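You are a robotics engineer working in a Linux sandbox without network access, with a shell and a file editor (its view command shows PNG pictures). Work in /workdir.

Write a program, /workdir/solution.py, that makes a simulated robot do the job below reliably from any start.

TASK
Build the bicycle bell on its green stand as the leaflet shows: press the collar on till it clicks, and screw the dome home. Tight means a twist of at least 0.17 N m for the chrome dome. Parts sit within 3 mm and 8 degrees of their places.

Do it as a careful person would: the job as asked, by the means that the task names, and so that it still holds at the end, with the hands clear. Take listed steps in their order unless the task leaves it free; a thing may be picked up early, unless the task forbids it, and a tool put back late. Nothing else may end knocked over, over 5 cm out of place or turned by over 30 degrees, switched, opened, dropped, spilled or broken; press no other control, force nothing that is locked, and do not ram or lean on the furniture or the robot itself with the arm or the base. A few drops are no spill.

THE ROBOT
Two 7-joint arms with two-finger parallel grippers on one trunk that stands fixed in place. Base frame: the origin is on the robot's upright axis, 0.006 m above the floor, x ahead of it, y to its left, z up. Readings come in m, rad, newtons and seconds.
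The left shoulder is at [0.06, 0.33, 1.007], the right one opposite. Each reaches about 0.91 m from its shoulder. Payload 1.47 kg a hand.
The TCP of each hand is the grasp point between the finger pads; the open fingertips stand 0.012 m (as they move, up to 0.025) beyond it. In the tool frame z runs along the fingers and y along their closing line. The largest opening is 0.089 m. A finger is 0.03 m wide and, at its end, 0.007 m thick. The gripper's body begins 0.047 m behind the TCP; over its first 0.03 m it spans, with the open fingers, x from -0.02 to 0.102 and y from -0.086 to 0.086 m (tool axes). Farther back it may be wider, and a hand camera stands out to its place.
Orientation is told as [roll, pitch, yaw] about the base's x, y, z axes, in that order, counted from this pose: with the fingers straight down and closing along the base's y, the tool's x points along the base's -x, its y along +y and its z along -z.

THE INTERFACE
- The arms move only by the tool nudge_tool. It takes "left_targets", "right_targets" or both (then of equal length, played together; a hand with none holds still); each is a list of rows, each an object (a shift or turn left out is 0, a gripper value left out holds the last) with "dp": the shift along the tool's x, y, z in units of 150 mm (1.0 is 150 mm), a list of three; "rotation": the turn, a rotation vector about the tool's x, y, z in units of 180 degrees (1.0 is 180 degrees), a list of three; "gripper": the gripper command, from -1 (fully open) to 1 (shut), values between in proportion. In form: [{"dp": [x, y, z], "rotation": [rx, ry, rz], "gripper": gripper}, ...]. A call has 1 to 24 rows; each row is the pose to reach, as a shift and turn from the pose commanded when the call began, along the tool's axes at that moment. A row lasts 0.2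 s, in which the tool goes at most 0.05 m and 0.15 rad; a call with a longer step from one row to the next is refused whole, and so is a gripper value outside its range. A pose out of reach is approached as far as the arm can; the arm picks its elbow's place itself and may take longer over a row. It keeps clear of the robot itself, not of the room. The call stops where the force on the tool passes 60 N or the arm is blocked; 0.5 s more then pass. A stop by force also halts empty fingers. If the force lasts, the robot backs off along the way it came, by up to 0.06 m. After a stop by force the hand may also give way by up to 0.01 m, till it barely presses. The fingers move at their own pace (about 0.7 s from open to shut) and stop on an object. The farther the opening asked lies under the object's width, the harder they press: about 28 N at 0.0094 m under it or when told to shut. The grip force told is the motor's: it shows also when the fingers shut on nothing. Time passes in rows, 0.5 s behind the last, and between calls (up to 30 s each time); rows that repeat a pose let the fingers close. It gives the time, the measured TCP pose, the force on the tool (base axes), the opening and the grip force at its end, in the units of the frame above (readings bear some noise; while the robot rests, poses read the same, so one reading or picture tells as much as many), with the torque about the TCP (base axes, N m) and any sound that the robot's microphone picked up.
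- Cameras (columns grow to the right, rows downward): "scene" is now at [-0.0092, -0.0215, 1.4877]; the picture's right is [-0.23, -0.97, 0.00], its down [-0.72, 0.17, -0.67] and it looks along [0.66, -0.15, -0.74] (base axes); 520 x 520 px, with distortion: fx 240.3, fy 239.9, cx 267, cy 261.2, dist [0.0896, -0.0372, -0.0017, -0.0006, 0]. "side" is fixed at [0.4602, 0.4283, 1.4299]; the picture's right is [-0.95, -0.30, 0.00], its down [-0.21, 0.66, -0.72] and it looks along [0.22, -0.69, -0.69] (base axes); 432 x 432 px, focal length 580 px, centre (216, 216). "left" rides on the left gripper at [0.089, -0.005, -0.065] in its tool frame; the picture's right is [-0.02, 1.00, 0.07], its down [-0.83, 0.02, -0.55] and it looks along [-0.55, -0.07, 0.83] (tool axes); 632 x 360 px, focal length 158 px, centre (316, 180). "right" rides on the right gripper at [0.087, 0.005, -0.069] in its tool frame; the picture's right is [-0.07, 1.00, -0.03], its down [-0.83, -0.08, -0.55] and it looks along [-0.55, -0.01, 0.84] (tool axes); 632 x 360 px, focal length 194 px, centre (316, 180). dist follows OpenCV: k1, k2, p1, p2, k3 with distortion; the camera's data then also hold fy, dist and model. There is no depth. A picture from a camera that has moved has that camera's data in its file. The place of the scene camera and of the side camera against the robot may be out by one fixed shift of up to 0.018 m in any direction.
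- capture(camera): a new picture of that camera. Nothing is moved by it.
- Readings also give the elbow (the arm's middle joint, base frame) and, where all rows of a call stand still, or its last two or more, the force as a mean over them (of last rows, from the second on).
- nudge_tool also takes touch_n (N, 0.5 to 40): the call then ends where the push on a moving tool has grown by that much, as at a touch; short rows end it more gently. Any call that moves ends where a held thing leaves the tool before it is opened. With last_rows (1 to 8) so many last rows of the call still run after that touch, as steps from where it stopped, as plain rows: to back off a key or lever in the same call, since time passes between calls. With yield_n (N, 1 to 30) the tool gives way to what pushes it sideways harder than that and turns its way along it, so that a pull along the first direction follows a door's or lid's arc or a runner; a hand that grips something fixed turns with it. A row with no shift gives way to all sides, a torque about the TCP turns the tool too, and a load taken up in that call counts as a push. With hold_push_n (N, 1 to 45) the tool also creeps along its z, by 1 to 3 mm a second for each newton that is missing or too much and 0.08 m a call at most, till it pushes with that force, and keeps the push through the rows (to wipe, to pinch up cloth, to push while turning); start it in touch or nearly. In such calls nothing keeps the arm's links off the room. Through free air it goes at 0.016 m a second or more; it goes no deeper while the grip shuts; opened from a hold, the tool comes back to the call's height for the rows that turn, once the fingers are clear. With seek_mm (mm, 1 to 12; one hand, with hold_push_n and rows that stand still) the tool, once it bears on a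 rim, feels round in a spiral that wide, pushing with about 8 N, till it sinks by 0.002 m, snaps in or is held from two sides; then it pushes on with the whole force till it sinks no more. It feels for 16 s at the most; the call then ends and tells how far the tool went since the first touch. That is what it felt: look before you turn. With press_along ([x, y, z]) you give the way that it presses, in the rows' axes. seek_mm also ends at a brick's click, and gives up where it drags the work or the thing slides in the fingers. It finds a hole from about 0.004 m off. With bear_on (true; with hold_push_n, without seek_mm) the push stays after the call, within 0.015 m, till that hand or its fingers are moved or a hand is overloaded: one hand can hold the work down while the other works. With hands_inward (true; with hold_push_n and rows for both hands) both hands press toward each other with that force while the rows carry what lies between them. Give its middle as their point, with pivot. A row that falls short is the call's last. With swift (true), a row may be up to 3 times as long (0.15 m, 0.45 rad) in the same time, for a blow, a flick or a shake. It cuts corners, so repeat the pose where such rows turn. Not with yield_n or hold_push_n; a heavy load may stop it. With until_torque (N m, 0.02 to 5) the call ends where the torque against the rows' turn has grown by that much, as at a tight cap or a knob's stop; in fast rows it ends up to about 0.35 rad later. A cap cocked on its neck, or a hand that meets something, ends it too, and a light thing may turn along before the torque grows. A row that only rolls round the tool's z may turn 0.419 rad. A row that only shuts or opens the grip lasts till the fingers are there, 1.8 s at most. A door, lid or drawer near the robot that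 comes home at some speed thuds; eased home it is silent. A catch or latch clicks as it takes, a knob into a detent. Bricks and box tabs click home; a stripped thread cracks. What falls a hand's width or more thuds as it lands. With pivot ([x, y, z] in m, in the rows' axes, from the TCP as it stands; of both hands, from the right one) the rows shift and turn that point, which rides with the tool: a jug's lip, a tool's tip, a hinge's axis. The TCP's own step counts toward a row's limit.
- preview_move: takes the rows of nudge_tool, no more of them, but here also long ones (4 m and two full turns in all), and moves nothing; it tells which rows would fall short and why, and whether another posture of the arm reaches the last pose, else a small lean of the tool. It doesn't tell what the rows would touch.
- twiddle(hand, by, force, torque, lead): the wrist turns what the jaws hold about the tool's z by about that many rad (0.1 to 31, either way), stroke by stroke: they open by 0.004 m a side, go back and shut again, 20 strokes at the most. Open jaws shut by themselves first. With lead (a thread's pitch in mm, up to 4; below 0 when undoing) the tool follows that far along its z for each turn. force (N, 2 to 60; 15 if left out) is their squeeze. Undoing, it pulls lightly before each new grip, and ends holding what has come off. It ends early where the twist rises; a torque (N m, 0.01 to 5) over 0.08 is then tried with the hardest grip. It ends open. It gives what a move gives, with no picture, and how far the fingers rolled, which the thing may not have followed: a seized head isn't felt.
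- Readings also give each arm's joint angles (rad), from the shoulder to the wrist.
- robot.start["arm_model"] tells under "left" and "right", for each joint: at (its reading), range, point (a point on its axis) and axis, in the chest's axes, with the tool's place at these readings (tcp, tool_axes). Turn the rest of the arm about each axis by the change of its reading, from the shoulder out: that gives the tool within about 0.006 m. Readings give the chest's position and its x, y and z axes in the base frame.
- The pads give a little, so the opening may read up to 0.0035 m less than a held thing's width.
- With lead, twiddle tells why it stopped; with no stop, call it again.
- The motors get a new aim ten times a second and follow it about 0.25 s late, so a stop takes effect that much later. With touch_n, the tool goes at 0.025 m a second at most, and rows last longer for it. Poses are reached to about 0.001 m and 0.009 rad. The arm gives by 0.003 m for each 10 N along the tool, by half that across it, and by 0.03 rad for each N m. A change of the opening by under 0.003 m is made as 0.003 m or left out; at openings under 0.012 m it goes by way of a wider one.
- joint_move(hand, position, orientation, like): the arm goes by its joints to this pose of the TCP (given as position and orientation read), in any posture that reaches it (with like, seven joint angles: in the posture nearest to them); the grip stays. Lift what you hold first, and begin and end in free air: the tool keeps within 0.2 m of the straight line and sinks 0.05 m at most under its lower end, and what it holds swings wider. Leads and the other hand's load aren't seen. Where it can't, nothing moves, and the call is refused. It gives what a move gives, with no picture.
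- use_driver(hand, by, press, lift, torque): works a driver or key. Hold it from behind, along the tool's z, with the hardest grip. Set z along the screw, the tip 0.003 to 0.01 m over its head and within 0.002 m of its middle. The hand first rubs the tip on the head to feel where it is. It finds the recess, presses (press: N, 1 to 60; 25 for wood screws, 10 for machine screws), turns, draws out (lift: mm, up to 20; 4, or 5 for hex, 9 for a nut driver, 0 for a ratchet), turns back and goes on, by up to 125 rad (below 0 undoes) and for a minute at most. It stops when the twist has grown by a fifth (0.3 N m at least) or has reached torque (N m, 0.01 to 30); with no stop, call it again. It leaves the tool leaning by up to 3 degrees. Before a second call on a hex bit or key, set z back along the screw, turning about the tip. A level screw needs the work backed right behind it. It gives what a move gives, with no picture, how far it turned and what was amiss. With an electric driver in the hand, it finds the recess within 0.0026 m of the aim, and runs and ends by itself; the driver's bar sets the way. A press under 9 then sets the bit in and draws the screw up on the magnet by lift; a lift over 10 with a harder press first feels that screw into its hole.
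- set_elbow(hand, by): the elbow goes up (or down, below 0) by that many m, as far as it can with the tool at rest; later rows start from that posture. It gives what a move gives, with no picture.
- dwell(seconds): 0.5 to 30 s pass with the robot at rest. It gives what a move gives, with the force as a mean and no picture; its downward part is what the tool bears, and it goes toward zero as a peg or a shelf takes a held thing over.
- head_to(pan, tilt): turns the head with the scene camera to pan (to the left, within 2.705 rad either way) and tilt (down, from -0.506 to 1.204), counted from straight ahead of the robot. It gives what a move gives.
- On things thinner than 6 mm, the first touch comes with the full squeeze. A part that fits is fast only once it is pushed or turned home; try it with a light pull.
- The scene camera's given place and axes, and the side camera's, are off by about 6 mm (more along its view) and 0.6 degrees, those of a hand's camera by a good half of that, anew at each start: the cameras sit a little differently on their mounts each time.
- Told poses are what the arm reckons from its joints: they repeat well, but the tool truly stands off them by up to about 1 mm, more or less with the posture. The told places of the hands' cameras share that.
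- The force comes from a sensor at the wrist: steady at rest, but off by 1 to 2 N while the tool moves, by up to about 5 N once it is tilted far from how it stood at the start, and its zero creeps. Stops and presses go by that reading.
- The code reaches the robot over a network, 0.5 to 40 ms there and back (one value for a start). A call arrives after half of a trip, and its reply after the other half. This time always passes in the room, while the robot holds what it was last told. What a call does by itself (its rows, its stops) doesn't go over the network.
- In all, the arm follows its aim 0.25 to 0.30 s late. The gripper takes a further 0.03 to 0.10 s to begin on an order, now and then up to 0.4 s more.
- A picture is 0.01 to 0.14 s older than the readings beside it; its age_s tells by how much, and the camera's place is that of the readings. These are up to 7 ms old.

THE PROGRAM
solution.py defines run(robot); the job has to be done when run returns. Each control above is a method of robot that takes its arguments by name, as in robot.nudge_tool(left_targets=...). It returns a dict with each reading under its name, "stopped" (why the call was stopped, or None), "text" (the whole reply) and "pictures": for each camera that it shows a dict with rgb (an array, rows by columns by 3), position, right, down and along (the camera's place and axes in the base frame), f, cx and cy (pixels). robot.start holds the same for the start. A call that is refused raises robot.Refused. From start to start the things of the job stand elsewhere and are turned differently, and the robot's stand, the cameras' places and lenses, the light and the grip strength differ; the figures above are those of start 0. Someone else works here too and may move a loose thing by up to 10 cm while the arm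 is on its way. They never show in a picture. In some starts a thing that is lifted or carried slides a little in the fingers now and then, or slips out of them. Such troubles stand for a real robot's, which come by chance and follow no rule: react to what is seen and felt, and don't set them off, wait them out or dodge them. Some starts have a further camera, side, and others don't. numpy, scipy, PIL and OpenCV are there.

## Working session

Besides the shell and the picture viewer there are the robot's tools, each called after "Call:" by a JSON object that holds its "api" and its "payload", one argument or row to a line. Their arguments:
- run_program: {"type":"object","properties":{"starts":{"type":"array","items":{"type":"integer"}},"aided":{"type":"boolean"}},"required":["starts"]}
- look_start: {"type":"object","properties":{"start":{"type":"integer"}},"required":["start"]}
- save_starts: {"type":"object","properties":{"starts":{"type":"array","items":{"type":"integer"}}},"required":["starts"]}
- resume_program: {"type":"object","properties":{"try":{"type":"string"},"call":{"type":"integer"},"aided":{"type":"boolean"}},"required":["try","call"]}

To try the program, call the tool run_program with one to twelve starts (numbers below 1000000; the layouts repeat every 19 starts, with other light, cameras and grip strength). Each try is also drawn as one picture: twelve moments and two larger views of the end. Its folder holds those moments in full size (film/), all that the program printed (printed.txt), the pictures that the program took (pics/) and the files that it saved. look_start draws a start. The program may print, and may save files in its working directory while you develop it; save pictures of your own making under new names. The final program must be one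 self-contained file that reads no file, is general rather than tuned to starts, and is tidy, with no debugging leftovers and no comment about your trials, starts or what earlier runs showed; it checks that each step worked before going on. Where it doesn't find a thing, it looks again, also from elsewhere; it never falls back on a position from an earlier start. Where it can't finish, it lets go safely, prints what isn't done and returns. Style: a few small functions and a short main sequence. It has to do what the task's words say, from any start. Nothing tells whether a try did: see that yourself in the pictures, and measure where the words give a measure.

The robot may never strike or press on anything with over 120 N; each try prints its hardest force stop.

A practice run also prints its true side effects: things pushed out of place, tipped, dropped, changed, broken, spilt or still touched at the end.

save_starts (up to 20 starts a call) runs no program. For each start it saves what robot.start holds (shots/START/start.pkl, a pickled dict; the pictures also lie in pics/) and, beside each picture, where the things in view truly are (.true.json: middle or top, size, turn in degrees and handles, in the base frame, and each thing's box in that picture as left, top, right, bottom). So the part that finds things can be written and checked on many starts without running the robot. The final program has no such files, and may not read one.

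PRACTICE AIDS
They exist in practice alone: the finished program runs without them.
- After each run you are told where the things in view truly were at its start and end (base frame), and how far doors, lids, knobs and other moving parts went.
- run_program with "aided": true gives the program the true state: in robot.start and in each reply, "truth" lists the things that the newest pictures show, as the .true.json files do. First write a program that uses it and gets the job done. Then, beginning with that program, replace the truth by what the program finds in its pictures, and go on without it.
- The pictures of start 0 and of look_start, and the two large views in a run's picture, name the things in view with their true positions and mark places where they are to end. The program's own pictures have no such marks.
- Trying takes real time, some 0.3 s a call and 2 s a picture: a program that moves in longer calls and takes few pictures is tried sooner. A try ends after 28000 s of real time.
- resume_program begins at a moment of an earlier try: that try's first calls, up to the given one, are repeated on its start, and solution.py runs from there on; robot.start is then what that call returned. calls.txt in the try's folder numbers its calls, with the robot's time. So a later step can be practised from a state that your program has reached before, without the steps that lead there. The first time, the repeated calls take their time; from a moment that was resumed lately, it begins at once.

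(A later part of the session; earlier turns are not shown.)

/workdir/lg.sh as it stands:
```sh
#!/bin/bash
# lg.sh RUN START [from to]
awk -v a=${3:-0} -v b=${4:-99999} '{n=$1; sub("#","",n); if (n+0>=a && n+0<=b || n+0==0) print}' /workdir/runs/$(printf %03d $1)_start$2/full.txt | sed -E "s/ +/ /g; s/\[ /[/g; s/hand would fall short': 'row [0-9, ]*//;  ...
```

Call:
{"api": "run_program", "payload": {
  "starts": [51,53,54,55,56,39,40,41,43,46,47,48],
  "aided": true
}}

```text
start 51: the program ran to its end; ended at 1276 s after 610 calls; force stops 0; side effects: none; picture: runs/029_start51/film.png
truly, at the start (base frame, m): thumb lever middle [0.614, 0.009, 0.769], turned 115.0 degrees; lever spring middle [0.692, -0.13, 0.769], turned -101.0 degrees; cog middle [0.618, -0.115, 0.769], turned -155.0 degrees; spinner middle [0.566, -0.095, 0.769], turned 177.0 degrees; striker ring middle [0.58, -0.281, 0.769], turned -115.0 degrees; striker ring middle [0.57, -0.33, 0.769], turned -93.0 degrees; collar middle [0.654, -0.296, 0.768], turned -101.0 degrees; chrome dome middle [0.664, -0.342, 0.77], turned 81.0 degrees; black lock nut middle [0.615, 0.123, 0.766], turned -97.0 degrees; lock washer middle [0.613, 0.177, 0.767], turned -97.0 degrees; hub cone middle [0.673, 0.116, 0.768], turned -97.0 degrees; bell base middle [0.639, -0.206, 0.803], turned -101.0 degrees; snap ring middle [0.672, 0.188, 0.767], turned -97.0 degrees; bicycle bell board middle [0.636, -0.206, 0.759], turned -101.0 degrees; driver middle [0.743, 0.116, 0.769], turned -97.0 degrees
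truly, at the end (base frame, m): thumb lever middle [0.621, -0.194, 0.831], turned -101.0 degrees; lever spring middle [0.623, -0.202, 0.827], turned -165.0 degrees; cog middle [0.638, -0.221, 0.826], turned -175.0 degrees; spinner middle [0.641, -0.208, 0.831], turned 78.0 degrees; striker ring middle [0.646, -0.191, 0.837], turned -115.0 degrees; striker ring middle [0.638, -0.224, 0.837], turned -123.0 degrees; collar middle [0.641, -0.208, 0.839], turned -135.0 degrees; chrome dome middle [0.641, -0.208, 0.839], turned -90.0 degrees; black lock nut middle [0.615, 0.123, 0.766], turned -97.0 degrees; lock washer middle [0.613, 0.177, 0.767], turned -97.0 degrees; hub cone middle [0.673, 0.116, 0.768], turned -97.0 degrees; snap ring middle [0.672, 0.188, 0.767], turned -97.0 degrees; hub sprocket middle [0.667, 0.277, 0.767], turned -97.0 degrees; driver middle [0.743, 0.116, 0.769], turned -97.0 degrees; ball cage middle [0.755, 0.194, 0.768], turned -97.0 degrees; ball ring middle [0.763, 0.276, 0.764], turned -97.0 degrees
The bell is built.

start 53: the program ran to its end; ended at 1195 s after 592 calls; force stops 0; side effects: none; picture: runs/029_start53/film.png
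truly, at the start (base frame, m): thumb lever middle [0.61, -0.115, 0.758], turned 144.0 degrees; lever spring middle [0.748, -0.07, 0.757], turned -94.0 degrees; cog middle [0.669, -0.064, 0.757], turned 84.0 degrees; spinner middle [0.693, -0.303, 0.757], turned 100.0 degrees; striker ring middle [0.65, -0.242, 0.757], turned 100.0 degrees; striker ring middle [0.647, -0.295, 0.757], turned -84.0 degrees; collar middle [0.729, -0.248, 0.757], turned -94.0 degrees; chrome dome middle [0.723, -0.374, 0.758], turned -88.0 degrees; black lock nut middle [0.651, 0.157, 0.754], turned -94.0 degrees; lock washer middle [0.646, 0.213, 0.755], turned -94.0 degrees; hub cone middle [0.711, 0.153, 0.755], turned -94.0 degrees; snap ring middle [0.707, 0.227, 0.755], turned -94.0 degrees; bell base middle [0.703, -0.156, 0.793], turned -94.0 degrees; bicycle bell board middle [0.699, -0.156, 0.746], turned -94.0 degrees; driver middle [0.783, 0.157, 0.756], turned -94.0 degrees; hub sprocket middle [0.696, 0.318, 0.754], turned -94.0 degrees
truly, at the end (base frame, m): thumb lever middle [0.682, -0.146, 0.823], turned -97.0 degrees; lever spring middle [0.685, -0.154, 0.818], turned -112.0 degrees; cog middle [0.703, -0.173, 0.817], turned 79.0 degrees; spinner middle [0.704, -0.159, 0.823], turned 84.0 degrees; striker ring middle [0.706, -0.141, 0.829], turned 98.0 degrees; striker ring middle [0.703, -0.176, 0.829], turned -85.0 degrees; collar middle [0.704, -0.159, 0.831], turned -91.0 degrees; chrome dome middle [0.704, -0.159, 0.831], turned 42.0 degrees; lock washer middle [0.646, 0.213, 0.755], turned -94.0 degrees; black lock nut middle [0.651, 0.157, 0.754], turned -94.0 degrees; hub cone middle [0.711, 0.153, 0.755], turned -94.0 degrees; snap ring middle [0.707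, 0.227, 0.755], turned -94.0 degrees; hub sprocket middle [0.696, 0.318, 0.754], turned -94.0 degrees; driver middle [0.783, 0.157, 0.756], turned -94.0 degrees; ball cage middle [0.792, 0.237, 0.756], turned -94.0 degrees; ball ring middle [0.795, 0.322, 0.752], turned -94.0 degrees
The bell is built.

start 54: the program ran to its end; ended at 1449 s after 710 calls; force stops 0; side effects: none; picture: runs/029_start54/film.png
truly, at the start (base frame, m): thumb lever middle [0.606, -0.084, 0.748], turned -53.0 degrees; lever spring middle [0.741, -0.024, 0.758], turned -90.0 degrees; cog middle [0.665, -0.024, 0.758], turned 90.0 degrees; spinner middle [0.729, 0.108, 0.758], turned 110.0 degrees; chrome dome middle [0.655, -0.33, 0.759], turned 1.0 degrees; black lock nut middle [0.629, 0.197, 0.756], turned -90.0 degrees; lock washer middle [0.619, 0.252, 0.757], turned -90.0 degrees; hub cone middle [0.689, 0.197, 0.757], turned -90.0 degrees; snap ring middle [0.679, 0.271, 0.756], turned -90.0 degrees; bell base middle [0.704, -0.11, 0.792], turned -90.0 degrees; driver middle [0.76, 0.206, 0.758], turned -90.0 degrees; bicycle bell board middle [0.7, -0.11, 0.747], turned -90.0 degrees; hub sprocket middle [0.662, 0.361, 0.756], turned -90.0 degrees
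truly, at the end (base frame, m): thumb lever middle [0.684, -0.102, 0.821], turned -90.0 degrees; lever spring middle [0.688, -0.11, 0.816], turned -122.0 degrees; cog middle [0.706, -0.125, 0.815], turned 87.0 degrees; spinner middle [0.706, -0.111, 0.821], turned 91.0 degrees; chrome dome middle [0.706, -0.111, 0.829], turned -109.0 degrees; black lock nut middle [0.629, 0.197, 0.756], turned -90.0 degrees; hub cone middle [0.689, 0.197, 0.757], turned -90.0 degrees; snap ring middle [0.679, 0.271, 0.756], turned -90.0 degrees; hub sprocket middle [0.662, 0.361, 0.756], turned -90.0 degrees; driver middle [0.76, 0.206, 0.758], turned -90.0 degrees; ball cage middle [0.763, 0.288, 0.757], turned -90.0 degrees; ball ring middle [0.761, 0.373, 0.753], turned -90.0 degrees; axle stand middle [0.73, 0.473, 0.809], turned -90.0 degrees; hub gear board middle [0.701, 0.47, 0.748], turned -90.0 degrees
Trouble: the jaws closed to 48 mm on a part of 59 mm
The bell is built.

start 55: the program ran to its end; ended at 1624 s after 792 calls; force stops 0; side effects: none; picture: runs/029_start55/film.png
truly, at the start (base frame, m): thumb lever middle [0.551, -0.139, 0.755], turned 172.0 degrees; lever spring middle [0.676, -0.001, 0.754], turned 122.0 degrees; cog middle [0.605, -0.002, 0.754], turned -99.0 degrees; spinner middle [0.645, 0.157, 0.74], turned 171.0 degrees; striker ring middle [0.604, -0.164, 0.754], turned -96.0 degrees; striker ring middle [0.605, -0.211, 0.754], turned -86.0 degrees; collar middle [0.684, -0.142, 0.748], turned 154.0 degrees; chrome dome middle [0.659, -0.314, 0.75], turned -142.0 degrees; black lock nut middle [0.566, 0.214, 0.754], turned -89.0 degrees; lock washer middle [0.555, 0.27, 0.755], turned -89.0 degrees; hub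 cone middle [0.627, 0.215, 0.755], turned -89.0 degrees; bell base middle [0.643, -0.082, 0.787], turned -89.0 degrees; snap ring middle [0.616, 0.291, 0.755], turned -89.0 degrees
truly, at the end (base frame, m): thumb lever middle [0.624, -0.074, 0.813], turned -90.0 degrees; lever spring middle [0.627, -0.081, 0.809], turned 121.0 degrees; cog middle [0.645, -0.095, 0.808], turned -83.0 degrees; spinner middle [0.645, -0.083, 0.813], turned -91.0 degrees; striker ring middle [0.645, -0.066, 0.819], turned -106.0 degrees; striker ring middle [0.645, -0.1, 0.819], turned -123.0 degrees; collar middle [0.645, -0.083, 0.821], turned 127.0 degrees; chrome dome middle [0.645, -0.083, 0.821], turned 69.0 degrees; lock washer middle [0.555, 0.27, 0.755], turned -89.0 degrees; black lock nut middle [0.566, 0.214, 0.754], turned -89.0 degrees; hub cone middle [0.627, 0.215, 0.755], turned -89.0 degrees; snap ring middle [0.616, 0.291, 0.755], turned -89.0 degrees; hub sprocket middle [0.596, 0.382, 0.754], turned -89.0 degrees; driver middle [0.699, 0.227, 0.756], turned -89.0 degrees; ball cage middle [0.701, 0.309, 0.748], turned -89.0 degrees; ball ring middle [0.696, 0.396, 0.752], turned -89.0 degrees
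Trouble: the jaws closed to 0 mm on a part of 17 mm
Trouble: the jaws closed to 46 mm on a part of 55 mm
The bell is built.

start 56: the program ran to its end; ended at 2233 s after 910 calls; force stops 0; side effects: none; picture: runs/029_start56/film.png
truly, at the start (base frame, m): thumb lever middle [0.642, 0.073, 0.77], turned -108.0 degrees; lever spring middle [0.713, -0.048, 0.77], turned 57.0 degrees; cog middle [0.641, -0.042, 0.77], turned 92.0 degrees; spinner middle [0.564, 0.091, 0.758], turned -119.0 degrees; striker ring middle [0.622, -0.205, 0.77], turned 78.0 degrees; striker ring middle [0.618, -0.253, 0.77], turned -92.0 degrees; collar middle [0.696, -0.226, 0.764], turned -86.0 degrees; chrome dome middle [0.675, -0.393, 0.759], turned 3.0 degrees; bell base middle [0.671, -0.127, 0.803], turned -95.0 degrees; bicycle bell board middle [0.667, -0.127, 0.76], turned -95.0 degrees; black lock nut middle [0.605, 0.184, 0.768], turned -91.0 degrees; hub cone middle [0.663, 0.183, 0.77], turned -91.0 degrees; snap ring middle [0.655, 0.255, 0.769], turned -91.0 degrees
truly, at the end (base frame, m): thumb lever middle [0.651, -0.116, 0.83], turned -95.0 degrees; lever spring middle [0.654, -0.124, 0.826], turned 116.0 degrees; cog middle [0.671, -0.14, 0.825], turned 72.0 degrees; spinner middle [0.672, -0.127, 0.83], turned 176.0 degrees; striker ring middle [0.673, -0.111, 0.822], turned 86.0 degrees; striker ring middle [0.658, -0.138, 0.825], turned -93.0 degrees; collar middle [0.696, -0.226, 0.764], turned -86.0 degrees; chrome dome middle [0.675, -0.393, 0.759], turned 3.0 degrees; lock washer middle [0.596, 0.238, 0.769], turned -91.0 degrees; black lock nut middle [0.605, 0.184, 0.768], turned -91.0 degrees; hub cone middle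 [0.663, 0.183, 0.77], turned -91.0 degrees; snap ring middle [0.655, 0.255, 0.769], turned -91.0 degrees; hub sprocket middle [0.64, 0.343, 0.769], turned -91.0 degrees; driver middle [0.733, 0.191, 0.771], turned -91.0 degrees; ball cage middle [0.737, 0.27, 0.77], turned -91.0 degrees; ball ring middle [0.736, 0.353, 0.766], turned -91.0 degrees
ing cannot be taken where it lies
Trouble: the ring cannot be taken where it lies
Trouble: the ring cannot be taken where it lies
Trouble: the ring cannot be taken where it lies
Trouble: the ring cannot be taken where it lies
Trouble: the ring cannot be taken where it lies
Trouble: the ring cannot be taken where it lies
Trouble: the ring cannot be taken where it lies
Trouble: the ring cannot be taken where it lies
Trouble: the ring cannot be taken where it lies
Not done: ring, ring, collar, dome

start 39: the program ran to its end; ended at 1332 s after 699 calls; force stops 0; side effects: none; picture: runs/029_start39/film.png
truly, at the start (base frame, m): thumb lever middle [0.602, 0.049, 0.755], turned -24.0 degrees; lever spring middle [0.752, 0.052, 0.758], turned 93.0 degrees; cog middle [0.664, 0.061, 0.764], turned 42.0 degrees; spinner middle [0.579, -0.052, 0.752], turned -103.0 degrees; chrome dome middle [0.675, -0.267, 0.759], turned 90.0 degrees; black lock nut middle [0.643, 0.298, 0.762], turned -93.0 degrees; lock washer middle [0.637, 0.351, 0.763], turned -93.0 degrees; hub cone middle [0.701, 0.294, 0.763], turned -93.0 degrees; snap ring middle [0.696, 0.366, 0.763], turned -93.0 degrees
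truly, at the end (base frame, m): thumb lever middle [0.679, -0.009, 0.826], turned -96.0 degrees; lever spring middle [0.683, -0.017, 0.821], turned 91.0 degrees; cog middle [0.699, -0.034, 0.82], turned 15.0 degrees; spinner middle [0.7, -0.021, 0.825], turned -100.0 degrees; striker ring middle [0.703, -0.003, 0.831], turned -149.0 degrees; chrome dome middle [0.764, -0.034, 0.765], turned 19.0 degrees; hub cone middle [0.701, 0.294, 0.763], turned -93.0 degrees; snap ring middle [0.696, 0.366, 0.763], turned -93.0 degrees; hub sprocket middle [0.684, 0.453, 0.762], turned -93.0 degrees; driver middle [0.77, 0.3, 0.764], turned -93.0 degrees; ball cage middle [0.777, 0.377, 0.756], turned -93.0 degrees; ball ring middle [0.779, 0.459, 0.76], turned -93.0 degrees; axle stand middle [0.755, 0.557, 0.813], turned -93.0 degrees; hub gear board middle [0.727, 0.555, 0.755], turned -93.0 degrees; bell base middle [0.698, -0.021, 0.798], turned -96.0 degrees
The bell is built.

start 40: the program ran to its end; ended at 1835 s after 893 calls; force stops 0; side effects: none; picture: runs/029_start40/film.png
truly, at the start (base frame, m): thumb lever middle [0.611, 0.049, 0.759], turned -175.0 degrees; lever spring middle [0.682, -0.127, 0.77], turned 141.0 degrees; cog middle [0.613, -0.117, 0.77], turned -116.0 degrees; spinner middle [0.704, -0.037, 0.77], turned -151.0 degrees; striker ring middle [0.586, -0.273, 0.77], turned -84.0 degrees; striker ring middle [0.579, -0.319, 0.77], turned 96.0 degrees; collar middle [0.655, -0.283, 0.77], turned 82.0 degrees; chrome dome middle [0.687, -0.366, 0.771], turned -40.0 degrees; black lock nut middle [0.609, 0.119, 0.77], turned -96.0 degrees; lock washer middle [0.605, 0.174, 0.771], turned -96.0 degrees; hub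 cone middle [0.669, 0.113, 0.771], turned -96.0 degrees; snap ring middle [0.666, 0.188, 0.771], turned -96.0 degrees; bell base middle [0.637, -0.201, 0.802], turned -98.0 degrees; hub sprocket middle [0.658, 0.278, 0.77], turned -96.0 degrees; driver middle [0.74, 0.116, 0.772], turned -96.0 degrees; bicycle bell board middle [0.634, -0.2, 0.761], turned -98.0 degrees
truly, at the end (base frame, m): thumb lever middle [0.619, -0.192, 0.828], turned -99.0 degrees; lever spring middle [0.621, -0.199, 0.824], turned 81.0 degrees; cog middle [0.637, -0.216, 0.823], turned -166.0 degrees; spinner middle [0.639, -0.204, 0.828], turned -158.0 degrees; striker ring middle [0.654, -0.197, 0.833], turned -171.0 degrees; striker ring middle [0.624, -0.209, 0.833], turned 40.0 degrees; collar middle [0.638, -0.204, 0.835], turned 50.0 degrees; chrome dome middle [0.638, -0.204, 0.836], turned 52.0 degrees; black lock nut middle [0.609, 0.119, 0.77], turned -96.0 degrees; hub cone middle [0.669, 0.113, 0.771], turned -96.0 degrees; snap ring middle [0.666, 0.188, 0.771], turned -96.0 degrees; hub sprocket middle [0.658, 0.278, 0.77], turned -96.0 degrees; driver middle [0.74, 0.116, 0.772], turned -96.0 degrees; ball cage middle [0.751, 0.196, 0.764], turned -96.0 degrees; ball ring middle [0.757, 0.28, 0.768], turned -96.0 degrees; axle stand middle [0.736, 0.382, 0.823], turned -96.0 degrees
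Trouble: the dome is not on its pin
The bell is built.

start 41: the program ran to its end; ended at 887 s after 472 calls; force stops 0; side effects: none; picture: runs/029_start41/film.png
truly, at the start (base frame, m): thumb lever middle [0.7, 0.335, 0.759], turned -153.0 degrees; cog middle [0.619, 0.2, 0.759], turned -157.0 degrees; spinner middle [0.56, 0.153, 0.748], turned 110.0 degrees; striker ring middle [0.649, 0.032, 0.759], turned -93.0 degrees; striker ring middle [0.659, -0.018, 0.759], turned -60.0 degrees; collar middle [0.723, 0.047, 0.759], turned -78.0 degrees; chrome dome middle [0.625, -0.099, 0.757], turned -120.0 degrees; black lock nut middle [0.538, 0.416, 0.757], turned -78.0 degrees; hub cone middle [0.596, 0.428, 0.758], turned -78.0 degrees; lock washer middle [0.518, 0.467, 0.758], turned -78.0 degrees; snap ring middle [0.572, 0.497, 0.758], turned -78.0 degrees; driver middle [0.663, 0.451, 0.759], turned -78.0 degrees; ball cage middle [0.649, 0.53, 0.759], turned -78.0 degrees; hub sprocket middle [0.537, 0.58, 0.757], turned -78.0 degrees; ball ring middle [0.63, 0.611, 0.755], turned -78.0 degrees; bell base middle [0.674, 0.124, 0.794], turned -78.0 degrees
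truly, at the end (base frame, m): thumb lever middle [0.652, 0.129, 0.822], turned -79.0 degrees; lever spring middle [0.658, 0.123, 0.817], turned -172.0 degrees; cog middle [0.678, 0.111, 0.816], turned -155.0 degrees; spinner middle [0.634, 0.249, 0.759], turned -137.0 degrees; striker ring middle [0.649, 0.032, 0.759], turned -93.0 degrees; striker ring middle [0.659, -0.018, 0.759], turned -60.0 degrees; collar middle [0.723, 0.047, 0.759], turned -78.0 degrees; chrome dome middle [0.625, -0.099, 0.757], turned -120.0 degrees; black lock nut middle [0.538, 0.416, 0.757], turned -78.0 degrees; lock washer middle [0.518, 0.467, 0.758], turned -78.0 degrees; hub cone middle [0.596, 0.428, 0.758], turned -78.0 degrees; snap ring middle [0.572, 0.497, 0.758], turned -78.0 degrees; driver middle [0.663, 0.451, 0.759], turned -78.0 degrees; hub sprocket middle [0.537, 0.58, 0.757], turned -78.0 degrees; ball cage middle [0.649, 0.53, 0.759], turned -78.0 degrees; ball ring middle [0.63, 0.611, 0.755], turned -78.0 degrees
: the left hand did not get through (out of reach)
Trouble: the left hand did not get through (out of reach)
Trouble: the left hand did not get through (out of reach)
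Trouble: the left hand did not get through (out of reach)
Trouble: the left hand did not get through (out of reach)
Trouble: the left hand did not get through (out of reach)
Trouble: the left hand did not get through (out of reach)
Trouble: the left hand did not get through (out of reach)
Not done: spinner, ring, ring, collar, dome

start 43: the program ran to its end; ended at 1396 s after 694 calls; force stops 0; side effects: none; picture: runs/029_start43/film.png
truly, at the start (base frame, m): thumb lever middle [0.702, 0.069, 0.767], turned -14.0 degrees; lever spring middle [0.705, -0.089, 0.772], turned 179.0 degrees; cog middle [0.63, -0.074, 0.772], turned 148.0 degrees; spinner middle [0.737, 0.021, 0.773], turned 38.0 degrees; striker ring middle [0.591, -0.244, 0.772], turned -89.0 degrees; striker ring middle [0.58, -0.295, 0.772], turned 84.0 degrees; collar middle [0.666, -0.26, 0.772], turned -101.0 degrees; chrome dome middle [0.618, -0.388, 0.773], turned -42.0 degrees; black lock nut middle [0.635, 0.142, 0.771], turned -101.0 degrees; hub cone middle [0.695, 0.13, 0.772], turned -101.0 degrees; snap ring middle [0.7, 0.207, 0.771], turned -101.0 degrees; bell base middle [0.652, -0.168, 0.808], turned -101.0 degrees; bicycle bell board middle [0.648, -0.167, 0.762], turned -101.0 degrees; hub sprocket middle [0.701, 0.301, 0.771], turned -101.0 degrees; driver middle [0.769, 0.125, 0.773], turned -101.0 degrees; ball cage middle [0.788, 0.207, 0.772], turned -101.0 degrees
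truly, at the end (base frame, m): thumb lever middle [0.632, -0.156, 0.837], turned -104.0 degrees; lever spring middle [0.634, -0.165, 0.832], turned -124.0 degrees; cog middle [0.649, -0.185, 0.831], turned 141.0 degrees; spinner middle [0.652, -0.171, 0.836], turned 77.0 degrees; striker ring middle [0.655, -0.154, 0.842], turned -105.0 degrees; striker ring middle [0.648, -0.187, 0.842], turned 81.0 degrees; collar middle [0.652, -0.171, 0.844], turned -86.0 degrees; chrome dome middle [0.652, -0.171, 0.845], turned 94.0 degrees; lock washer middle [0.636, 0.199, 0.772], turned -101.0 degrees; black lock nut middle [0.635, 0.142, 0.771], turned -101.0 degrees; hub cone middle [0.695, 0.13, 0.772], turned -101.0 degrees; snap ring middle [0.7, 0.207, 0.771], turned -101.0 degrees; hub sprocket middle [0.701, 0.301, 0.771], turned -101.0 degrees; driver middle [0.769, 0.125, 0.773], turned -101.0 degrees; ball cage middle [0.788, 0.207, 0.772], turned -101.0 degrees; ball ring middle [0.802, 0.293, 0.768], turned -101.0 degrees
Trouble: the lever slipped out of the fingers
Trouble: the dome slipped out of the fingers
The bell is built.

start 46: the program ran to its end; ended at 1543 s after 734 calls; force stops 0; side effects: none; picture: runs/029_start46/film.png
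truly, at the start (base frame, m): thumb lever middle [0.555, 0.147, 0.761], turned -133.0 degrees; lever spring middle [0.66, 0.217, 0.76], turned -75.0 degrees; cog middle [0.584, 0.197, 0.76], turned -98.0 degrees; spinner middle [0.635, 0.252, 0.76], turned 67.0 degrees; striker ring middle [0.624, 0.023, 0.76], turned -82.0 degrees; striker ring middle [0.637, -0.027, 0.76], turned 120.0 degrees; collar middle [0.7, 0.043, 0.76], turned -75.0 degrees; chrome dome middle [0.71, -0.134, 0.749], turned -88.0 degrees; black lock nut middle [0.495, 0.398, 0.757], turned -75.0 degrees; hub cone middle [0.553, 0.413, 0.759], turned -75.0 degrees; lock washer middle [0.471, 0.449, 0.758], turned -75.0 degrees; snap ring middle [0.525, 0.483, 0.758], turned -75.0 degrees; driver middle [0.62, 0.441, 0.76], turned -75.0 degrees; ball cage middle [0.602, 0.521, 0.758], turned -75.0 degrees; hub sprocket middle [0.485, 0.566, 0.758], turned -75.0 degrees; ball ring middle [0.578, 0.602, 0.755], turned -75.0 degrees
truly, at the end (base frame, m): thumb lever middle [0.622, 0.125, 0.825], turned -77.0 degrees; lever spring middle [0.627, 0.118, 0.821], turned -95.0 degrees; cog middle [0.65, 0.107, 0.82], turned -104.0 degrees; spinner middle [0.647, 0.121, 0.825], turned 103.0 degrees; striker ring middle [0.643, 0.139, 0.831], turned -157.0 degrees; striker ring middle [0.65, 0.105, 0.831], turned 118.0 degrees; collar middle [0.647, 0.121, 0.834], turned -77.0 degrees; chrome dome middle [0.647, 0.121, 0.834], turned 122.0 degrees; lock washer middle [0.471, 0.449, 0.758], turned -75.0 degrees; black lock nut middle [0.495, 0.398, 0.757], turned -75.0 degrees; hub cone middle [0.553, 0.413, 0.759], turned -75.0 degrees; snap ring middle [0.525, 0.483, 0.758], turned -75.0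 degrees; hub sprocket middle [0.485, 0.566, 0.758], turned -75.0 degrees; driver middle [0.62, 0.441, 0.76], turned -75.0 degrees; ball cage middle [0.602, 0.521, 0.758], turned -75.0 degrees; ball ring middle [0.578, 0.602, 0.755], turned -75.0 degrees
Trouble: the lever slipped out of the fingers
The bell is built.

start 47: the program ran to its end; ended at 60 s after 26 calls; force stops 0; side effects: none; picture: runs/029_start47/film.png
truly, at the start (base frame, m): thumb lever middle [0.701, 0.059, 0.771], turned -27.0 degrees; lever spring middle [0.643, 0.285, 0.765], turned -166.0 degrees; cog middle [0.581, 0.251, 0.771], turned 88.0 degrees; spinner middle [0.512, 0.331, 0.771], turned -119.0 degrees; striker ring middle [0.617, 0.087, 0.771], turned -92.0 degrees; striker ring middle [0.629, 0.04, 0.771], turned -63.0 degrees; collar middle [0.701, 0.095, 0.765], turned -164.0 degrees; chrome dome middle [0.685, -0.045, 0.768], turned -63.0 degrees
truly, at the end (base frame, m): thumb lever middle [0.701, 0.059, 0.771], turned -27.0 degrees; lever spring middle [0.643, 0.285, 0.765], turned -166.0 degrees; cog middle [0.581, 0.251, 0.771], turned 88.0 degrees; spinner middle [0.512, 0.331, 0.771], turned -119.0 degrees; striker ring middle [0.617, 0.087, 0.771], turned -92.0 degrees; striker ring middle [0.629, 0.04, 0.771], turned -63.0 degrees; collar middle [0.701, 0.095, 0.765], turned -164.0 degrees; chrome dome middle [0.685, -0.045, 0.768], turned -63.0 degrees; black lock nut middle [0.492, 0.469, 0.769], turned -76.0 degrees; lock washer middle [0.469, 0.519, 0.77], turned -76.0 degrees; hub cone middle [0.548, 0.483, 0.77], turned -76.0 degrees; snap ring middle [0.521, 0.552, 0.77], turned -76.0 degrees; hub sprocket middle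 [0.483, 0.633, 0.769], turned -76.0 degrees; driver middle [0.614, 0.51, 0.771], turned -76.0 degrees; ball cage middle [0.597, 0.588, 0.763], turned -76.0 degrees; ball ring middle [0.574, 0.668, 0.767], turned -76.0 degrees
Trouble: no way is free for the right hand
Trouble: no way is free for the right hand
Trouble: no way is free for the right hand
Trouble: no way is free for the right hand
Trouble: no way is free for the right hand
Trouble: no way is free for the right hand
Not done: lever, spring, cog, spinner, ring, ring, collar, dome

start 48: the program ran to its end; ended at 572 s after 257 calls; force stops 0; side effects: bell spinner on the floor; bell lever was dropped, not set down; picture: runs/029_start48/film.png
truly, at the start (base frame, m): thumb lever middle [0.511, -0.299, 0.766], turned -88.0 degrees; lever spring middle [0.696, -0.096, 0.766], turned -93.0 degrees; cog middle [0.617, -0.076, 0.766], turned 33.0 degrees; spinner middle [0.527, -0.205, 0.766], turned -51.0 degrees; striker ring middle [0.567, -0.252, 0.766], turned -111.0 degrees; striker ring middle [0.554, -0.304, 0.766], turned -114.0 degrees; collar middle [0.645, -0.271, 0.765], turned -104.0 degrees; chrome dome middle [0.6, -0.401, 0.767], turned -31.0 degrees; black lock nut middle [0.635, 0.136, 0.763], turned -104.0 degrees; lock washer middle [0.639, 0.193, 0.764], turned -104.0 degrees; hub cone middle [0.694, 0.121, 0.764], turned -104.0 degrees; snap ring middle [0.703, 0.198, 0.764], turned -104.0 degrees; bell base middle [0.635, -0.175, 0.803], turned -104.0 degrees; bicycle bell board middle [0.631, -0.174, 0.755], turned -104.0 degrees; driver middle [0.767, 0.113, 0.765], turned -104.0 degrees; hub sprocket middle [0.708, 0.291, 0.763], turned -104.0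 degrees
truly, at the end (base frame, m): thumb lever middle [0.567, -0.227, 0.761], turned -16.0 degrees; lever spring middle [0.696, -0.096, 0.766], turned -93.0 degrees; cog middle [0.617, -0.076, 0.766], turned 33.0 degrees; spinner middle [0.339, -0.158, 0.008], turned -57.0 degrees; striker ring middle [0.567, -0.252, 0.766], turned -90.0 degrees; striker ring middle [0.554, -0.304, 0.766], turned -114.0 degrees; collar middle [0.645, -0.271, 0.765], turned -104.0 degrees; chrome dome middle [0.6, -0.401, 0.767], turned -31.0 degrees; lock washer middle [0.639, 0.193, 0.764], turned -104.0 degrees; black lock nut middle [0.635, 0.136, 0.763], turned -104.0 degrees; hub cone middle [0.694, 0.121, 0.764], turned -104.0 degrees; snap ring middle [0.703, 0.198, 0.764], turned -104.0 degrees; hub sprocket middle [0.708, 0.291, 0.763], turned -104.0 degrees; driver middle [0.767, 0.113, 0.765], turned -104.0 degrees; ball cage middle [0.79, 0.193, 0.765], turned -104.0 degrees; ball ring middle [0.809, 0.278, 0.761], turned -104.0 degrees
 taken where it lies
Trouble: a place cannot be seen
Trouble: a place cannot be seen
Trouble: a place cannot be seen
Trouble: a place cannot be seen
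Trouble: a place cannot be seen
Trouble: a place cannot be seen
Trouble: a place cannot be seen
Trouble: a place cannot be seen
Trouble: a place cannot be seen
Trouble: a place cannot be seen
Trouble: a place cannot be seen
Trouble: a place cannot be seen
Trouble: a place cannot be seen
Not done: lever, spring, cog, spinner, ring, ring, collar, dome
```

```bash
cd /workdir; W=200 ./lg.sh 29 47 | head; echo ------; W=200 ./lg.sh 29 39 | grep -n "dome" | head -3;  W=200 ./lg.sh 29 39 520 | grep -v "closed\|touch" | head -70
```

```text
Trouble: no way is free for the right hand
Trouble: no way is free for the right hand
Trouble: no way is free for the right hand
Trouble: no way is free for the right hand
Trouble: no way is free for the right hand
Trouble: no way is free for the right hand
Not done: lever, spring, cog, spinner, ring, ring, collar, dome
------
4:#81 search dome [0.46] [237.5 -8.2 -5.1] lean 14 | true d [-1.3 -3.1 -1.1] tilt 13
140:#553 confirm dome 0.43 [242.9 -10.7 -11.8] lean 0 | true d [2.6 -0.6 5.2] tilt 13
141:#554 plan dome right FIT w 57.06 71.06 tilt [0. 0.] ends 0 at [-0. 0. 68.] yaw 83 grip [0. 0. 22.] room 1.67
 #529 nudge_tool row 10: the arm was blocked (hand on something outside); the comma {} 
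 #530 nudge_tool row 10: the arm was blocked (hand on something outside); the comma {'heard': 'snap'} 
#530 pressed 45 False [-0.88 -0.4 0.59]
#544 stand 0.57 1 [0.97 0.34] 0.09
#544 lever [-0.87 0.01 -0.52] 0.34
#544 spinner [-0.25 -0.02 -0.57] 0.3
#544 review collar [0.38 0.34 0.19 0.16 0.13] [-0.08 -0.12 0. ] -0.98 [-0.5 1.4 75.1] lean 1 | true d [0.3 0.2 -0.5] tilt 0
#553 confirm dome 0.43 [242.9 -10.7 -11.8] lean 0 | true d [2.6 -0.6 5.2] tilt 13
#554 plan dome right FIT w 57.06 71.06 tilt [0. 0.] ends 0 at [-0. 0. 68.] yaw 83 grip [0. 0. 22.] room 1.67
#558 hover 0.39 True [0.28 1.55 0. ]
#565 lifted 57.1 [0. 0. -0.5]
#571 stand 0.53 1 [-0.76 0.08] 0.13
#571 in hand [0.2 0.35 0.24 0.23 0.14 0.14] [-1.99 0.14 -5.23]
#571 held [-0.4 0. 96.4] lean 11 | true d [1.7 0.5 1.1] tilt 13
#580 lowered [0.95 0.12 3.14] [1. -0.2 1.5]
#594 stand 0.56 1 [0.19 -0.01] -0.04
#594 lever [-0.46 0.15 -0.52] 0.11
#594 review dome [0.27 0.23 0.19 0.15 0.12 0.11 0.09 0.07] [1.02 -0.06 -0.3 ] -0.02 [-0.5 2.4 67.7] lean 0 | true d [16.3 -2.8 -10.3] tilt 64
 #601 nudge_tool row 3: the torque grew by the amount asked; the commanded pose is {} 
#601 stroke 845.94 [-1.2 0.5 2.6] 50.0 -4.59
#605 bearing [(23, (-32, 15, 62, -80)), (22, (0, 15, 62, -80)), (21, (0, 0, 62, -80)), (20, (-32, 0, 62, -80))]
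#612 bears [0.17 -0.11 -0.83] [-7.6 2.3 14.9] 0.0 [0.99 0.17 -0.3 ]
#614 twist 1.49 [1.2 -0.7 2.6] -1.55 [-0.56 -0.78 92.24]
#615 twist 12.25 [0.6 -3. 3. ] -2.81 [-0.56 -0.68 92.14]
#616 twist -7.31 [0.7 -2.9 2.6] -4.64 [-0.66 -0.88 92.24]
#617 twist 12.69 [0.7 -2.9 2.8] -5.91 [-0.66 -0.88 92.24]
#618 twist 22.63 [0.5 -3. 3.1] -7.52 [-0.66 -0.98 92.24]
#619 twist 31.6 [0.9 -2.9 3. ] -8.72 [-0.16 -1.08 92.54]
#620 twist 19.5 [0.4 -3.1 3.6] -10.21 [0.34 -0.98 92.54]
#621 twist 60.38 [2. -2.9 3.4] -11.64 [0.74 -1.18 92.74]
#622 twist 69.9 [2.2 -2.7 3.3] -13.13 [1.14 -1.28 92.94]
#623 twist 92.08 [3.4 -3. 3.2] -13.99 [1.04 -1.48 93.14]
#624 twist 102.59 [3.9 -2.7 3. ] -15.19 [1.24 -1.48 93.44]
#625 twist 90.22 [3.2 -3. 3.4] -16.28 [1.24 -1.18 93.54]
#626 twist 90.41 [3.5 -3.1 4.5] -17.31 [1.14 -1.08 93.64]
#627 twist 70.08 [3.1 -3. 4.5] -18.4 [1.04 -0.98 93.84]
#628 twist 91.38 [3.5 -3.1 4.5] -19.78 [0.94 -1.18 94.34]
#629 twist 89.71 [2.9 -3.4 4.7] -20.92 [1.14 -1.18 94.44]
#630 twist 79.7 [2.7 -3.6 5.2] -22.01 [1.24 -1.48 94.74]
#631 twist 90.88 [3.3 -3.1 5.4] -23.21 [1.24 -1.38 94.84]
#632 twist 90.04 [3.1 -3.3 5.1] -24.13 [1.24 -1.28 94.94]
#636 twist 60.87 [1.7 -2.3 3.5] -1.6 [-0.66 0.22 88.34]
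#637 twist 60.12 [1.5 -2.7 3.1] -3.04 [-0.16 0.02 88.34]
#638 twist 69.07 [2.4 -2.6 3.4] -4.01 [0.14 0.12 88.24]
#639 twist 68.87 [3.9 -2.3 2.4] -5.51 [0.34 0.02 88.34]
#640 twist 88.77 [4.2 -2.4 2.2] -6.54 [0.54 -0.08 88.34]
#641 twist 78.88 [4.2 -2.5 2.5] -7.63 [0.64 -0.18 88.44]
#642 twist 88.3 [4.2 -2.1 2.3] -9.12 [1.24 -0.28 88.84]
#643 twist 109.35 [5. -2. 2.2] -10.1 [1.14 -0.38 88.94]
#644 twist 89.46 [4.2 -1.7 2.3] -11.13 [1.34 -0.48 89.04]
#645 twist 101.27 [4.9 -2. 2.8] -12.1 [1.14 -0.78 89.24]
#646 twist 80.27 [3.3 -1.9 3.7] -13.25 [1.24 -0.88 89.44]
#647 twist 91.08 [4. -1.7 3.7] -14.51 [1.04 -0.78 89.44]
#648 twist 78.12 [3.1 -3. 3.7] -15.54 [1.34 -0.78 89.34]
#649 twist 68.0 [2.9 -3.5 4.1] -17.09 [1.14 -0.78 89.64]
#650 twist 79.6 [3.5 -2.3 3.6] -18.23 [1.24 -0.78 89.74]
#651 twist 90.54 [3.8 -2.3 4. ] -19.32 [0.44 -0.48 89.74]
#652 twist 90.44 [3.6 -2.3 4.1] -20.41 [0.44 -0.48 89.94]
#653 twist 80.04 [3.5 -2.3 3.9] -21.5 [0.44 -0.38 90.04]
#654 twist 80.3 [3.3 -2.3 4. ] -22.7 [0.44 -0.48 90.24]
#655 twist 58.75 [1.8 -3.4 5. ] -24.13 [0.54 -0.48 90.24]
#656 twist 69.06 [2.1 -3.4 5.6] -25.11 [0.74 -0.88 90.44]
#660 twist 44.47 [0.2 -5.5 3.2] -1.83 [-0.76 -1.68 90.04]
#661 twist 54.32 [1.7 -5.6 3.8] -3.32 [-0.36 -1.38 90.34]
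#662 twist 54.49 [1.9 -5.3 4. ] -4.35 [-0.36 -1.38 90.34]
#663 twist 53.46 [1.9 -5.5 4.1] -5.51 [-0.16 -1.38 90.54]
#664 twist 62.95 [2.3 -4.5 3.5] -6.83 [0.04 -1.38 90.64]
#665 twist 70.95 [2.1 -5.3 3.5] -8.2 [0.44 -1.58 90.74]
#666 twist 133.75 [4. -4.7 3.4] -9.64 [0.54 -1.58 90.84]
#667 twist 102.58 [3.6 -4.8 2.9] -10.21 [0.64 -1.58 91.04]
```

```bash
cd /workdir && for d in runs/02[2-9]_*; do echo -n "$d strokes $(grep -c ' stroke ' $d/full.txt) : "; grep "review dome" $d/full.txt | sed -E 's/.*review dome \[([0-9. ]{14}).*\] \[(.*)\] -?[0-9.]+ \[.*tilt/\1 [\2] tilt/' | tr -s ' ' | tr '\n' ';'; echo; done; echo; W=200 ./lg.sh 29 39 668 | grep -v "closed\|touch\|twist"
```

```text
runs/022_start1 strokes 15 : 0.5 0.49 0.43 [-0. 0.04 2.26] tilt 0;
runs/022_start10 strokes 10 : 0.56 0.53 0.49 [0.05 0.28 2.19] tilt 0;0.56 0.53 0.44 [0.02 0.08 0.47] tilt 0;
runs/022_start2 strokes 10 : 0.51 0.48 0.42 [ 0.17 -0.08 1.5 ] tilt 0;0.49 0.44 0.29 [ 0.42 0.05 -0.13] tilt 0;
runs/022_start3 strokes 15 : 0.47 0.47 0.43 [ 0.45 -0.09 2.67] tilt 0;0.51 0.47 0.38 [ 0.24 -0.16 0.52] tilt 0;
runs/022_start4 strokes 0 : 
runs/022_start5 strokes 11 : 0.61 0.58 0.52 [0.28 0.23 2.14] tilt 0;0.62 0.56 0.48 [0.1 0.14 0.13] tilt 0;
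runs/022_start7 strokes 0 : 
runs/022_start9 strokes 13 : 0.43 0.47 0.43 [0.13 0.11 3.54] tilt 0;0.47 0.43 0.37 [-0.07 0.14 1.03] tilt 0;
runs/023_start1 strokes 2 : 
runs/024_start1 strokes 2 : 0.53 0.45 0.32 [ 0.96 -1.03 0.07] tilt 0;
runs/025_start0 strokes 11 : 0.84 0.79 0.71 [-0.24 0.17 1.98] tilt 0;0.85 0.79 0.67 [-0.24 0.14 0.13] tilt 0;
runs/025_start11 strokes 10 : 0.66 0.61 0.54 [-0.04 0.32 1.74] tilt 0;0.71 0.65 0.58 [-0. 0.19 0.42] tilt 0;
runs/025_start12 strokes 13 : 0.54 0.51 0.44 [ 0.19 -0.6 0.85] tilt 7;0.33 0.27 0.21 [ 0.01 -0.93 -0.66] tilt 30;0.62 0.57 0.48 [0.51 0.04 0.6 ] tilt 0;0.61 0.47 0.29 [ 0.45 -0.03 -1.34] tilt 0;
runs/025_start14 strokes 13 : 0.76 0.73 0.66 [-0.13 0.16 2.53] tilt 0;0.73 0.67 0.54 [-0.29 -0.04 -0.14] tilt 0;
runs/025_start4 strokes 11 : 0.64 0.63 0.55 [-0.64 0.01 1.81] tilt 0;0.73 0.67 0.53 [-0.59 -0.17 0.32] tilt 0;
runs/025_start6 strokes 12 : 0.59 0.56 0.49 [0.2 0.28 1.95] tilt 0;0.62 0.56 0.39 [0.29 0.36 0.19] tilt 0;
runs/025_start7 strokes 11 : 0.56 0.54 0.47 [0.13 0.01 1.88] tilt 0;0.58 0.51 0.3 [-0.09 0.09 0.03] tilt 0;
runs/025_start8 strokes 0 : 
runs/026_start12 strokes 0 : 
runs/026_start17 strokes 0 : 
runs/026_start31 strokes 0 : 
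runs/026_start33 strokes 0 : 
runs/026_start4 strokes 0 : 
runs/027_start8 strokes 0 : 
runs/028_start8 strokes 13 : 0.56 0.54 0.48 [0.08 0.1 2.19] tilt 0;0.59 0.52 0.39 [0.16 0.01 0. ] tilt 0;
runs/029_start39 strokes 1 : 0.27 0.23 0.19 [ 1.02 -0.06 -0.3 ] tilt 64;0.24 0.22 0.2 [ 0.01 0.7 -0.06] tilt 180;
runs/029_start40 strokes 10 : 0.18 0.16 0.17 [-0.99 0.25 -0.69] tilt 180;0.58 0.55 0.49 [ 0.01 -0.06 1.85] tilt 0;0.59 0.57 0.47 [-0.05 0.04 1.37] tilt 0;0.63 0.58 0.44 [-0.05 0.14 0.42] tilt 0;
runs/029_start41 strokes 0 : 
runs/029_start43 strokes 11 : 0.79 0.73 0.66 [0. 0.07 2.08] tilt 0;0.78 0.7 0.56 [ 1.28 -0.18 0.17] tilt 0;
runs/029_start46 strokes 13 : 0.69 0.66 0.62 [0.18 0.14 3.05] tilt 0;0.64 0.58 0.46 [0.24 0.17 0.39] tilt 0;
runs/029_start47 strokes 0 : 
runs/029_start48 strokes 0 : 
runs/029_start51 strokes 14 : 0.73 0.7 0.65 [-0.18 0.08 3.31] tilt 0;0.66 0.62 0.5 [-0.31 0.19 0.46] tilt 0;
runs/029_start53 strokes 11 : 0.63 0.62 0.55 [0.03 0.1 2.31] tilt 0;0.65 0.6 0.48 [-0.01 0.09 0.18] tilt 0;
runs/029_start54 strokes 15 : 0.59 0.56 0.5 [-0.18 0.54 2.19] tilt 0;0.53 0.47 0.26 [-0.32 0.21 0.02] tilt 0;
runs/029_start55 strokes 15 : 0.55 0.57 0.5 [0.07 0.1 3.14] tilt 0;0.64 0.57 0.44 [-0.05 0.08 0.26] tilt 0;
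runs/029_start56 strokes 0 : 

#677 eased [0.47 0.39 -0.63] [0.3 -0.2 0.7] 0.0 [0.19 -0.01 -0.08]
#678 up [1.27 -0.01 3.47] [-0.5 -0.5 -0.7]
#693 stand 0.48 22 [-0.11 3.64] -3.37
#693 lever [-0.56 0.13 -0.52] 0.5
#693 review dome [0.24 0.22 0.2 0.18 0.15 0.12 0.1 0.08] [0.01 0.7 -0.06] -0.63 [-4.7 1. 67.9] lean 0 | true d [64.5 -14. -68.5] tilt 180
The bell is built.
```

```bash
cd /workdir && W=190 ./lg.sh 29 40 | grep -v "touch c\|: touch\|twist\|stand\|lifted" | awk '/confirm spinner/{f=1} f' | head -90
```

```text
#258 confirm spinner 0.62 [-171. 42. -0.] lean 0 | true d [0. -0.1 -0.8] tilt 0
#259 plan spinner right FIT w 10.91 24.91 tilt [-0. -0.] ends 0 at [0. -0. 57.] yaw -180 grip [5. 0. 34.] room 4
#263 hover 0.61 True [0.23 -0.04 -0. ]
#269 closed 11.1 10.91 [0.3 -0.1 -0.2]
#275 in hand [0.58 0.16 0.32 0.45 0.45 0.23] [0.36 0.15 0.34]
#275 held [0.9 0.4 87. ] lean 0 | true d [-0.3 -0.8 0.1] tilt 0
#283 lowered [0.12 -0.06 1.15] [3. 2. 3.]
#296 lever [0.11 -0.24 -0.42] -0.36
#296 review spinner [0.52 0.48 0.43 0.2 0.13 0.09 0.08 0.07 0.06] [0.04 -0.07 -0.27] -0.42 [0.6 0.4 57.2] lean 0 | true d [-0.4 -0.1 -0.1] tilt 0
#306 confirm ring 0.52 [79.3 -41.9 7.5] lean 0 | true d [0.7 -0.3 -0.6] tilt 0
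#307 plan ring right FIT w 12.19 26.19 tilt [-0. 0.] ends 0 at [-16. 0. 70.] yaw 0 grip [0. 0. 25.] room 1.69
#311 hover 0.52 True [0.12 -0.36 0. ]
#317 closed 12.4 12.19 [0.5 -0.2 0.1]
#323 in hand [0.52 0.23 0.24 0.4 0.35 0.26] [0.02 -0.04 0.02]
#323 held [-15.3 0.8 80.6] lean 0 | true d [-0. 0.1 -0.8] tilt 1
#327 lowered [-0.36 -0.05 -0.41] [0.9 0.1 1.9]
#339 lever [0.26 -0.2 -0.42] -0.2
#339 spinner [-0.26 -0.17 -0.27] -0.31
#339 review ring [0.45 0.4 0.2 ] [0.28 -0.68 -0.12] -0.16 [-15.2 -0.3 70.2] lean 0 | true d [0.1 0.1 -1.4] tilt 3
#348 confirm ring 0.5 [125.1 -41.5 7.5] lean 0 | true d [-0.2 -0.9 -0.7] tilt 0
#349 plan ring right FIT w 12.19 26.19 tilt [-0. 0.] ends 0 at [15. -0. 70.] yaw 0 grip [0. 0. 25.] room 1.48
#353 hover 0.5 True [-0.38 -0.8 -0. ]
#359 closed 12.4 12.19 [0.3 -0.5 0.5]
#365 in hand [0.73 0.36 0.37 0.56 0.31 0.33] [0.19 0.01 0.17]
#365 held [16.1 0.4 81.5] lean 0 | true d [-0.2 0.2 -0.7] tilt 1
#369 lowered [0. -0.56 -0.34] [0.6 -0.3 2. ]
#381 lever [-0. -0.23 -0.42] -0.62
#381 spinner [-0.18 -0.22 -0.27] -0.83
#381 review ring [0.42 0.37 0.2 ] [-1.15 -0.11 0.19] 0.19 [14.7 -0.2 70.6] lean 1 | true d [0.2 -0.3 -0.8] tilt 0
#391 confirm collar 0.64 [79.2 28.2 5.3] lean 0 | true d [-0.7 -0.4 -0. ] tilt 0
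#392 plan collar right FIT w 10.91 24.91 tilt [0. 0.] ends 0 at [-0. 0. 71.] yaw 0 grip [0. -0. 28.] room 3.22
#396 hover 0.49 True [0.14 0.51 -0. ]
#402 closed 10.7 10.91 [0.6 -0.6 0.5]
#408 in hand [0.5 0.22 0.37 0.39 0.21 0.27] [-0.15 0.05 -0.18]
#408 held [0.3 -0.3 87.6] lean 0 | true d [0.3 -0.6 -0.4] tilt 0
#412 lowered [-0.18 0.11 3.29] [0.7 -0.8 0.5]
#424 lever [-0.26 -0.19 -0.42] -0.01
#424 spinner [-0.41 -0.29 -0.27] -0.64
#424 review collar [0.35 0.34 0.24 0.18 0.12] [-0.08 -0.23 0.98] 1.6 [0.2 0.1 71.6] lean 0 | true d [-0.1 -0.6 -0.4] tilt 0
#432 touch 2.03 7.6 0.0
 #439 nudge_tool {'heard': 'snap'} 
#439 pressed 35 False [-0.86 0.38 -0.07]
#453 lever [-0. 0.23 -0.42] 1.01
#453 spinner [-0.45 -0.43 -0.27] -0.78
#453 review collar [0.32 0.3 0.19 0.14 0.11] [-0.01 -0.07 0.15] 1.38 [0.3 0.3 70.8] lean 0 | true d [-0.3 -0.4 -0.6] tilt 0
#462 confirm dome 0.54 [156.6 72.6 -0.1] lean 4 | true d [0. -0.4 -0.5] tilt 0
#463 plan dome right interim w 53.65 67.65 tilt [-0. -0.] ends 3 at [136. 14. 2.] yaw 90 grip [-0. -0. 25.] room 2.85
#468 hover 0.74 True [-0.67 0.4 -0. ]
#474 closed 53.6 53.65 [0.8 -0.4 0.6]
#481 set down -0.78 [0.7 -0.2 0.7]
#493 confirm dome 0.47 [136.4 12.9 -0. ] lean 0 | true d [-0.4 0.1 -0.5] tilt 0
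#494 plan dome right FIT w 53.65 67.65 tilt [0. 0.] ends 0 at [-0. -0. 64.] yaw 83 grip [0. 0. 23.] room 1.47
#498 hover 0.41 True [0.47 0.19 -0. ]
#504 closed 53.1 53.65 [0.2 -0.4 0.7]
#510 in hand [0.57 0.12 0.44 0.45 0.41 0.2 ] [0.11 0.06 0.2 ]
#510 held [0.3 -0.1 86.9] lean 0 | true d [0. -0.5 -0.4] tilt 0
#517 lowered [0.95 0.52 4.23] [0.7 -0.6 1. ]
#530 lever [-0.11 0.68 -0.42] 6.51
#530 review dome [0.18 0.16 0.17 0.16 0.13 0.1 0.09] [-0.99 0.25 -0.69] 1.27 [1.1 -1.4 63.2] lean 0 | true d [-64.6 -25.9 -63.8] tilt 180
Trouble: the dome is not on its pin
#546 confirm lever 0.41 [-1.2 -16.2 57.5] lean 0 | true d [-0.4 1.5 -0.3] tilt 0
#547 plan lever right FIT w 1.96 6.96 tilt [-0. -0.] ends 0 at [-2. -17. 57.] yaw 126 grip [0. 29. 31.] room 2.21
#552 hover 0.4 True [-0.03 0.17 -0. ]
#558 closed 2.3 1.96 [-2.2 -0.5 1.6]
#572 spinner [-0.6 -0.2 -0.27] -4.79
#572 review lever [0.46 0.42 0.37 0.21] [0.1 0.01 0.11] -1.78 [-0.6 -16.5 57.6] lean 1 | true d [-0.5 2.5 -0.6] tilt 0
#584 search dome [0.33 0.54] [35.4 -60.4 20.3] lean 174 | true d [-1.6 0.7 -0.4] tilt 180
#594 confirm dome 0.63 [35.6 -61.2 20.6] lean 180 | true d [-0.4 -0.3 -0.6] tilt 180
#595 plan dome right interim w 53.65 67.65 tilt [-0. -0.] ends 180 at [135. -2. 21.] yaw 14 grip [-3. 0. 16.] room 0.93
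#601 hover 0.76 True [-0.57 0.24 -0. ]
#607 closed 53.6 53.65 [0.6 -0.3 3.8]
#611 meeting [-93.46 -18.33 187.18] (np.float64(478.606631957063), np.float64(0.4603480758387129)) (np.float64(560.849233145548), np.float64(1.0417483514655856)) [0.5 -0.06 -0.87] [0.86 -0.1
#624 closed 53.6 53.65 [0.9 -1.7 -1.1]
#638 set down 0.0 [0.6 -2.5 1. ]
#650 confirm dome 0.61 [-119.2 -13.8 -0. ] lean 0 | true d [-0.4 -0.7 -0.5] tilt 0
#651 plan dome right FIT w 53.65 67.65 tilt [-0. 0.] ends 0 at [0. -0. 64.] yaw 98 grip [0. 0. 23.] room 1.47
#655 hover 0.64 True [0.36 0.08 -0. ]
#661 closed 52.7 53.65 [0.6 -0.4 1.1]
#667 in hand [0.57 0.12 0.44 0.44 0.36 0.2 ] [0.05 0.06 0.14]
#667 held [1.3 0. 87.1] lean 0 | true d [-0.9 -0.5 -0.7] tilt 0
#674 lowered [-0.24 -0.72 2.18] [0.7 -0.9 0.8]
#687 lever [-0.01 -0.05 0.11] -0.98
#687 review dome [0.58 0.55 0.49 0.25 0.19 0.15 0.13] [0.01 -0.06 1.85] 1.15 [2. -0.5 65.8] lean 1 | true d [-0.3 -1. -0.4] tilt 0
#693 closed 52.7 53.65 [0.3 -0.9 0.7]
#694 stroke 850.36 [-2.6 -1.1 5.6] 50.0 -89.9
#698 closed 52.7 53.65 [0.6 -0.4 0.8]
#699 stroke 850.86 [1. 0.8 4.3] 40.0 -90.01
#703 closed 52.7 53.65 [0.7 -0.6 0.9]
#704 stroke 850.76 [0.7 -0.7 3.2] 50.0 -90.24
#708 closed 52.7 53.65 [0.3 -0.7 0.7]
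```

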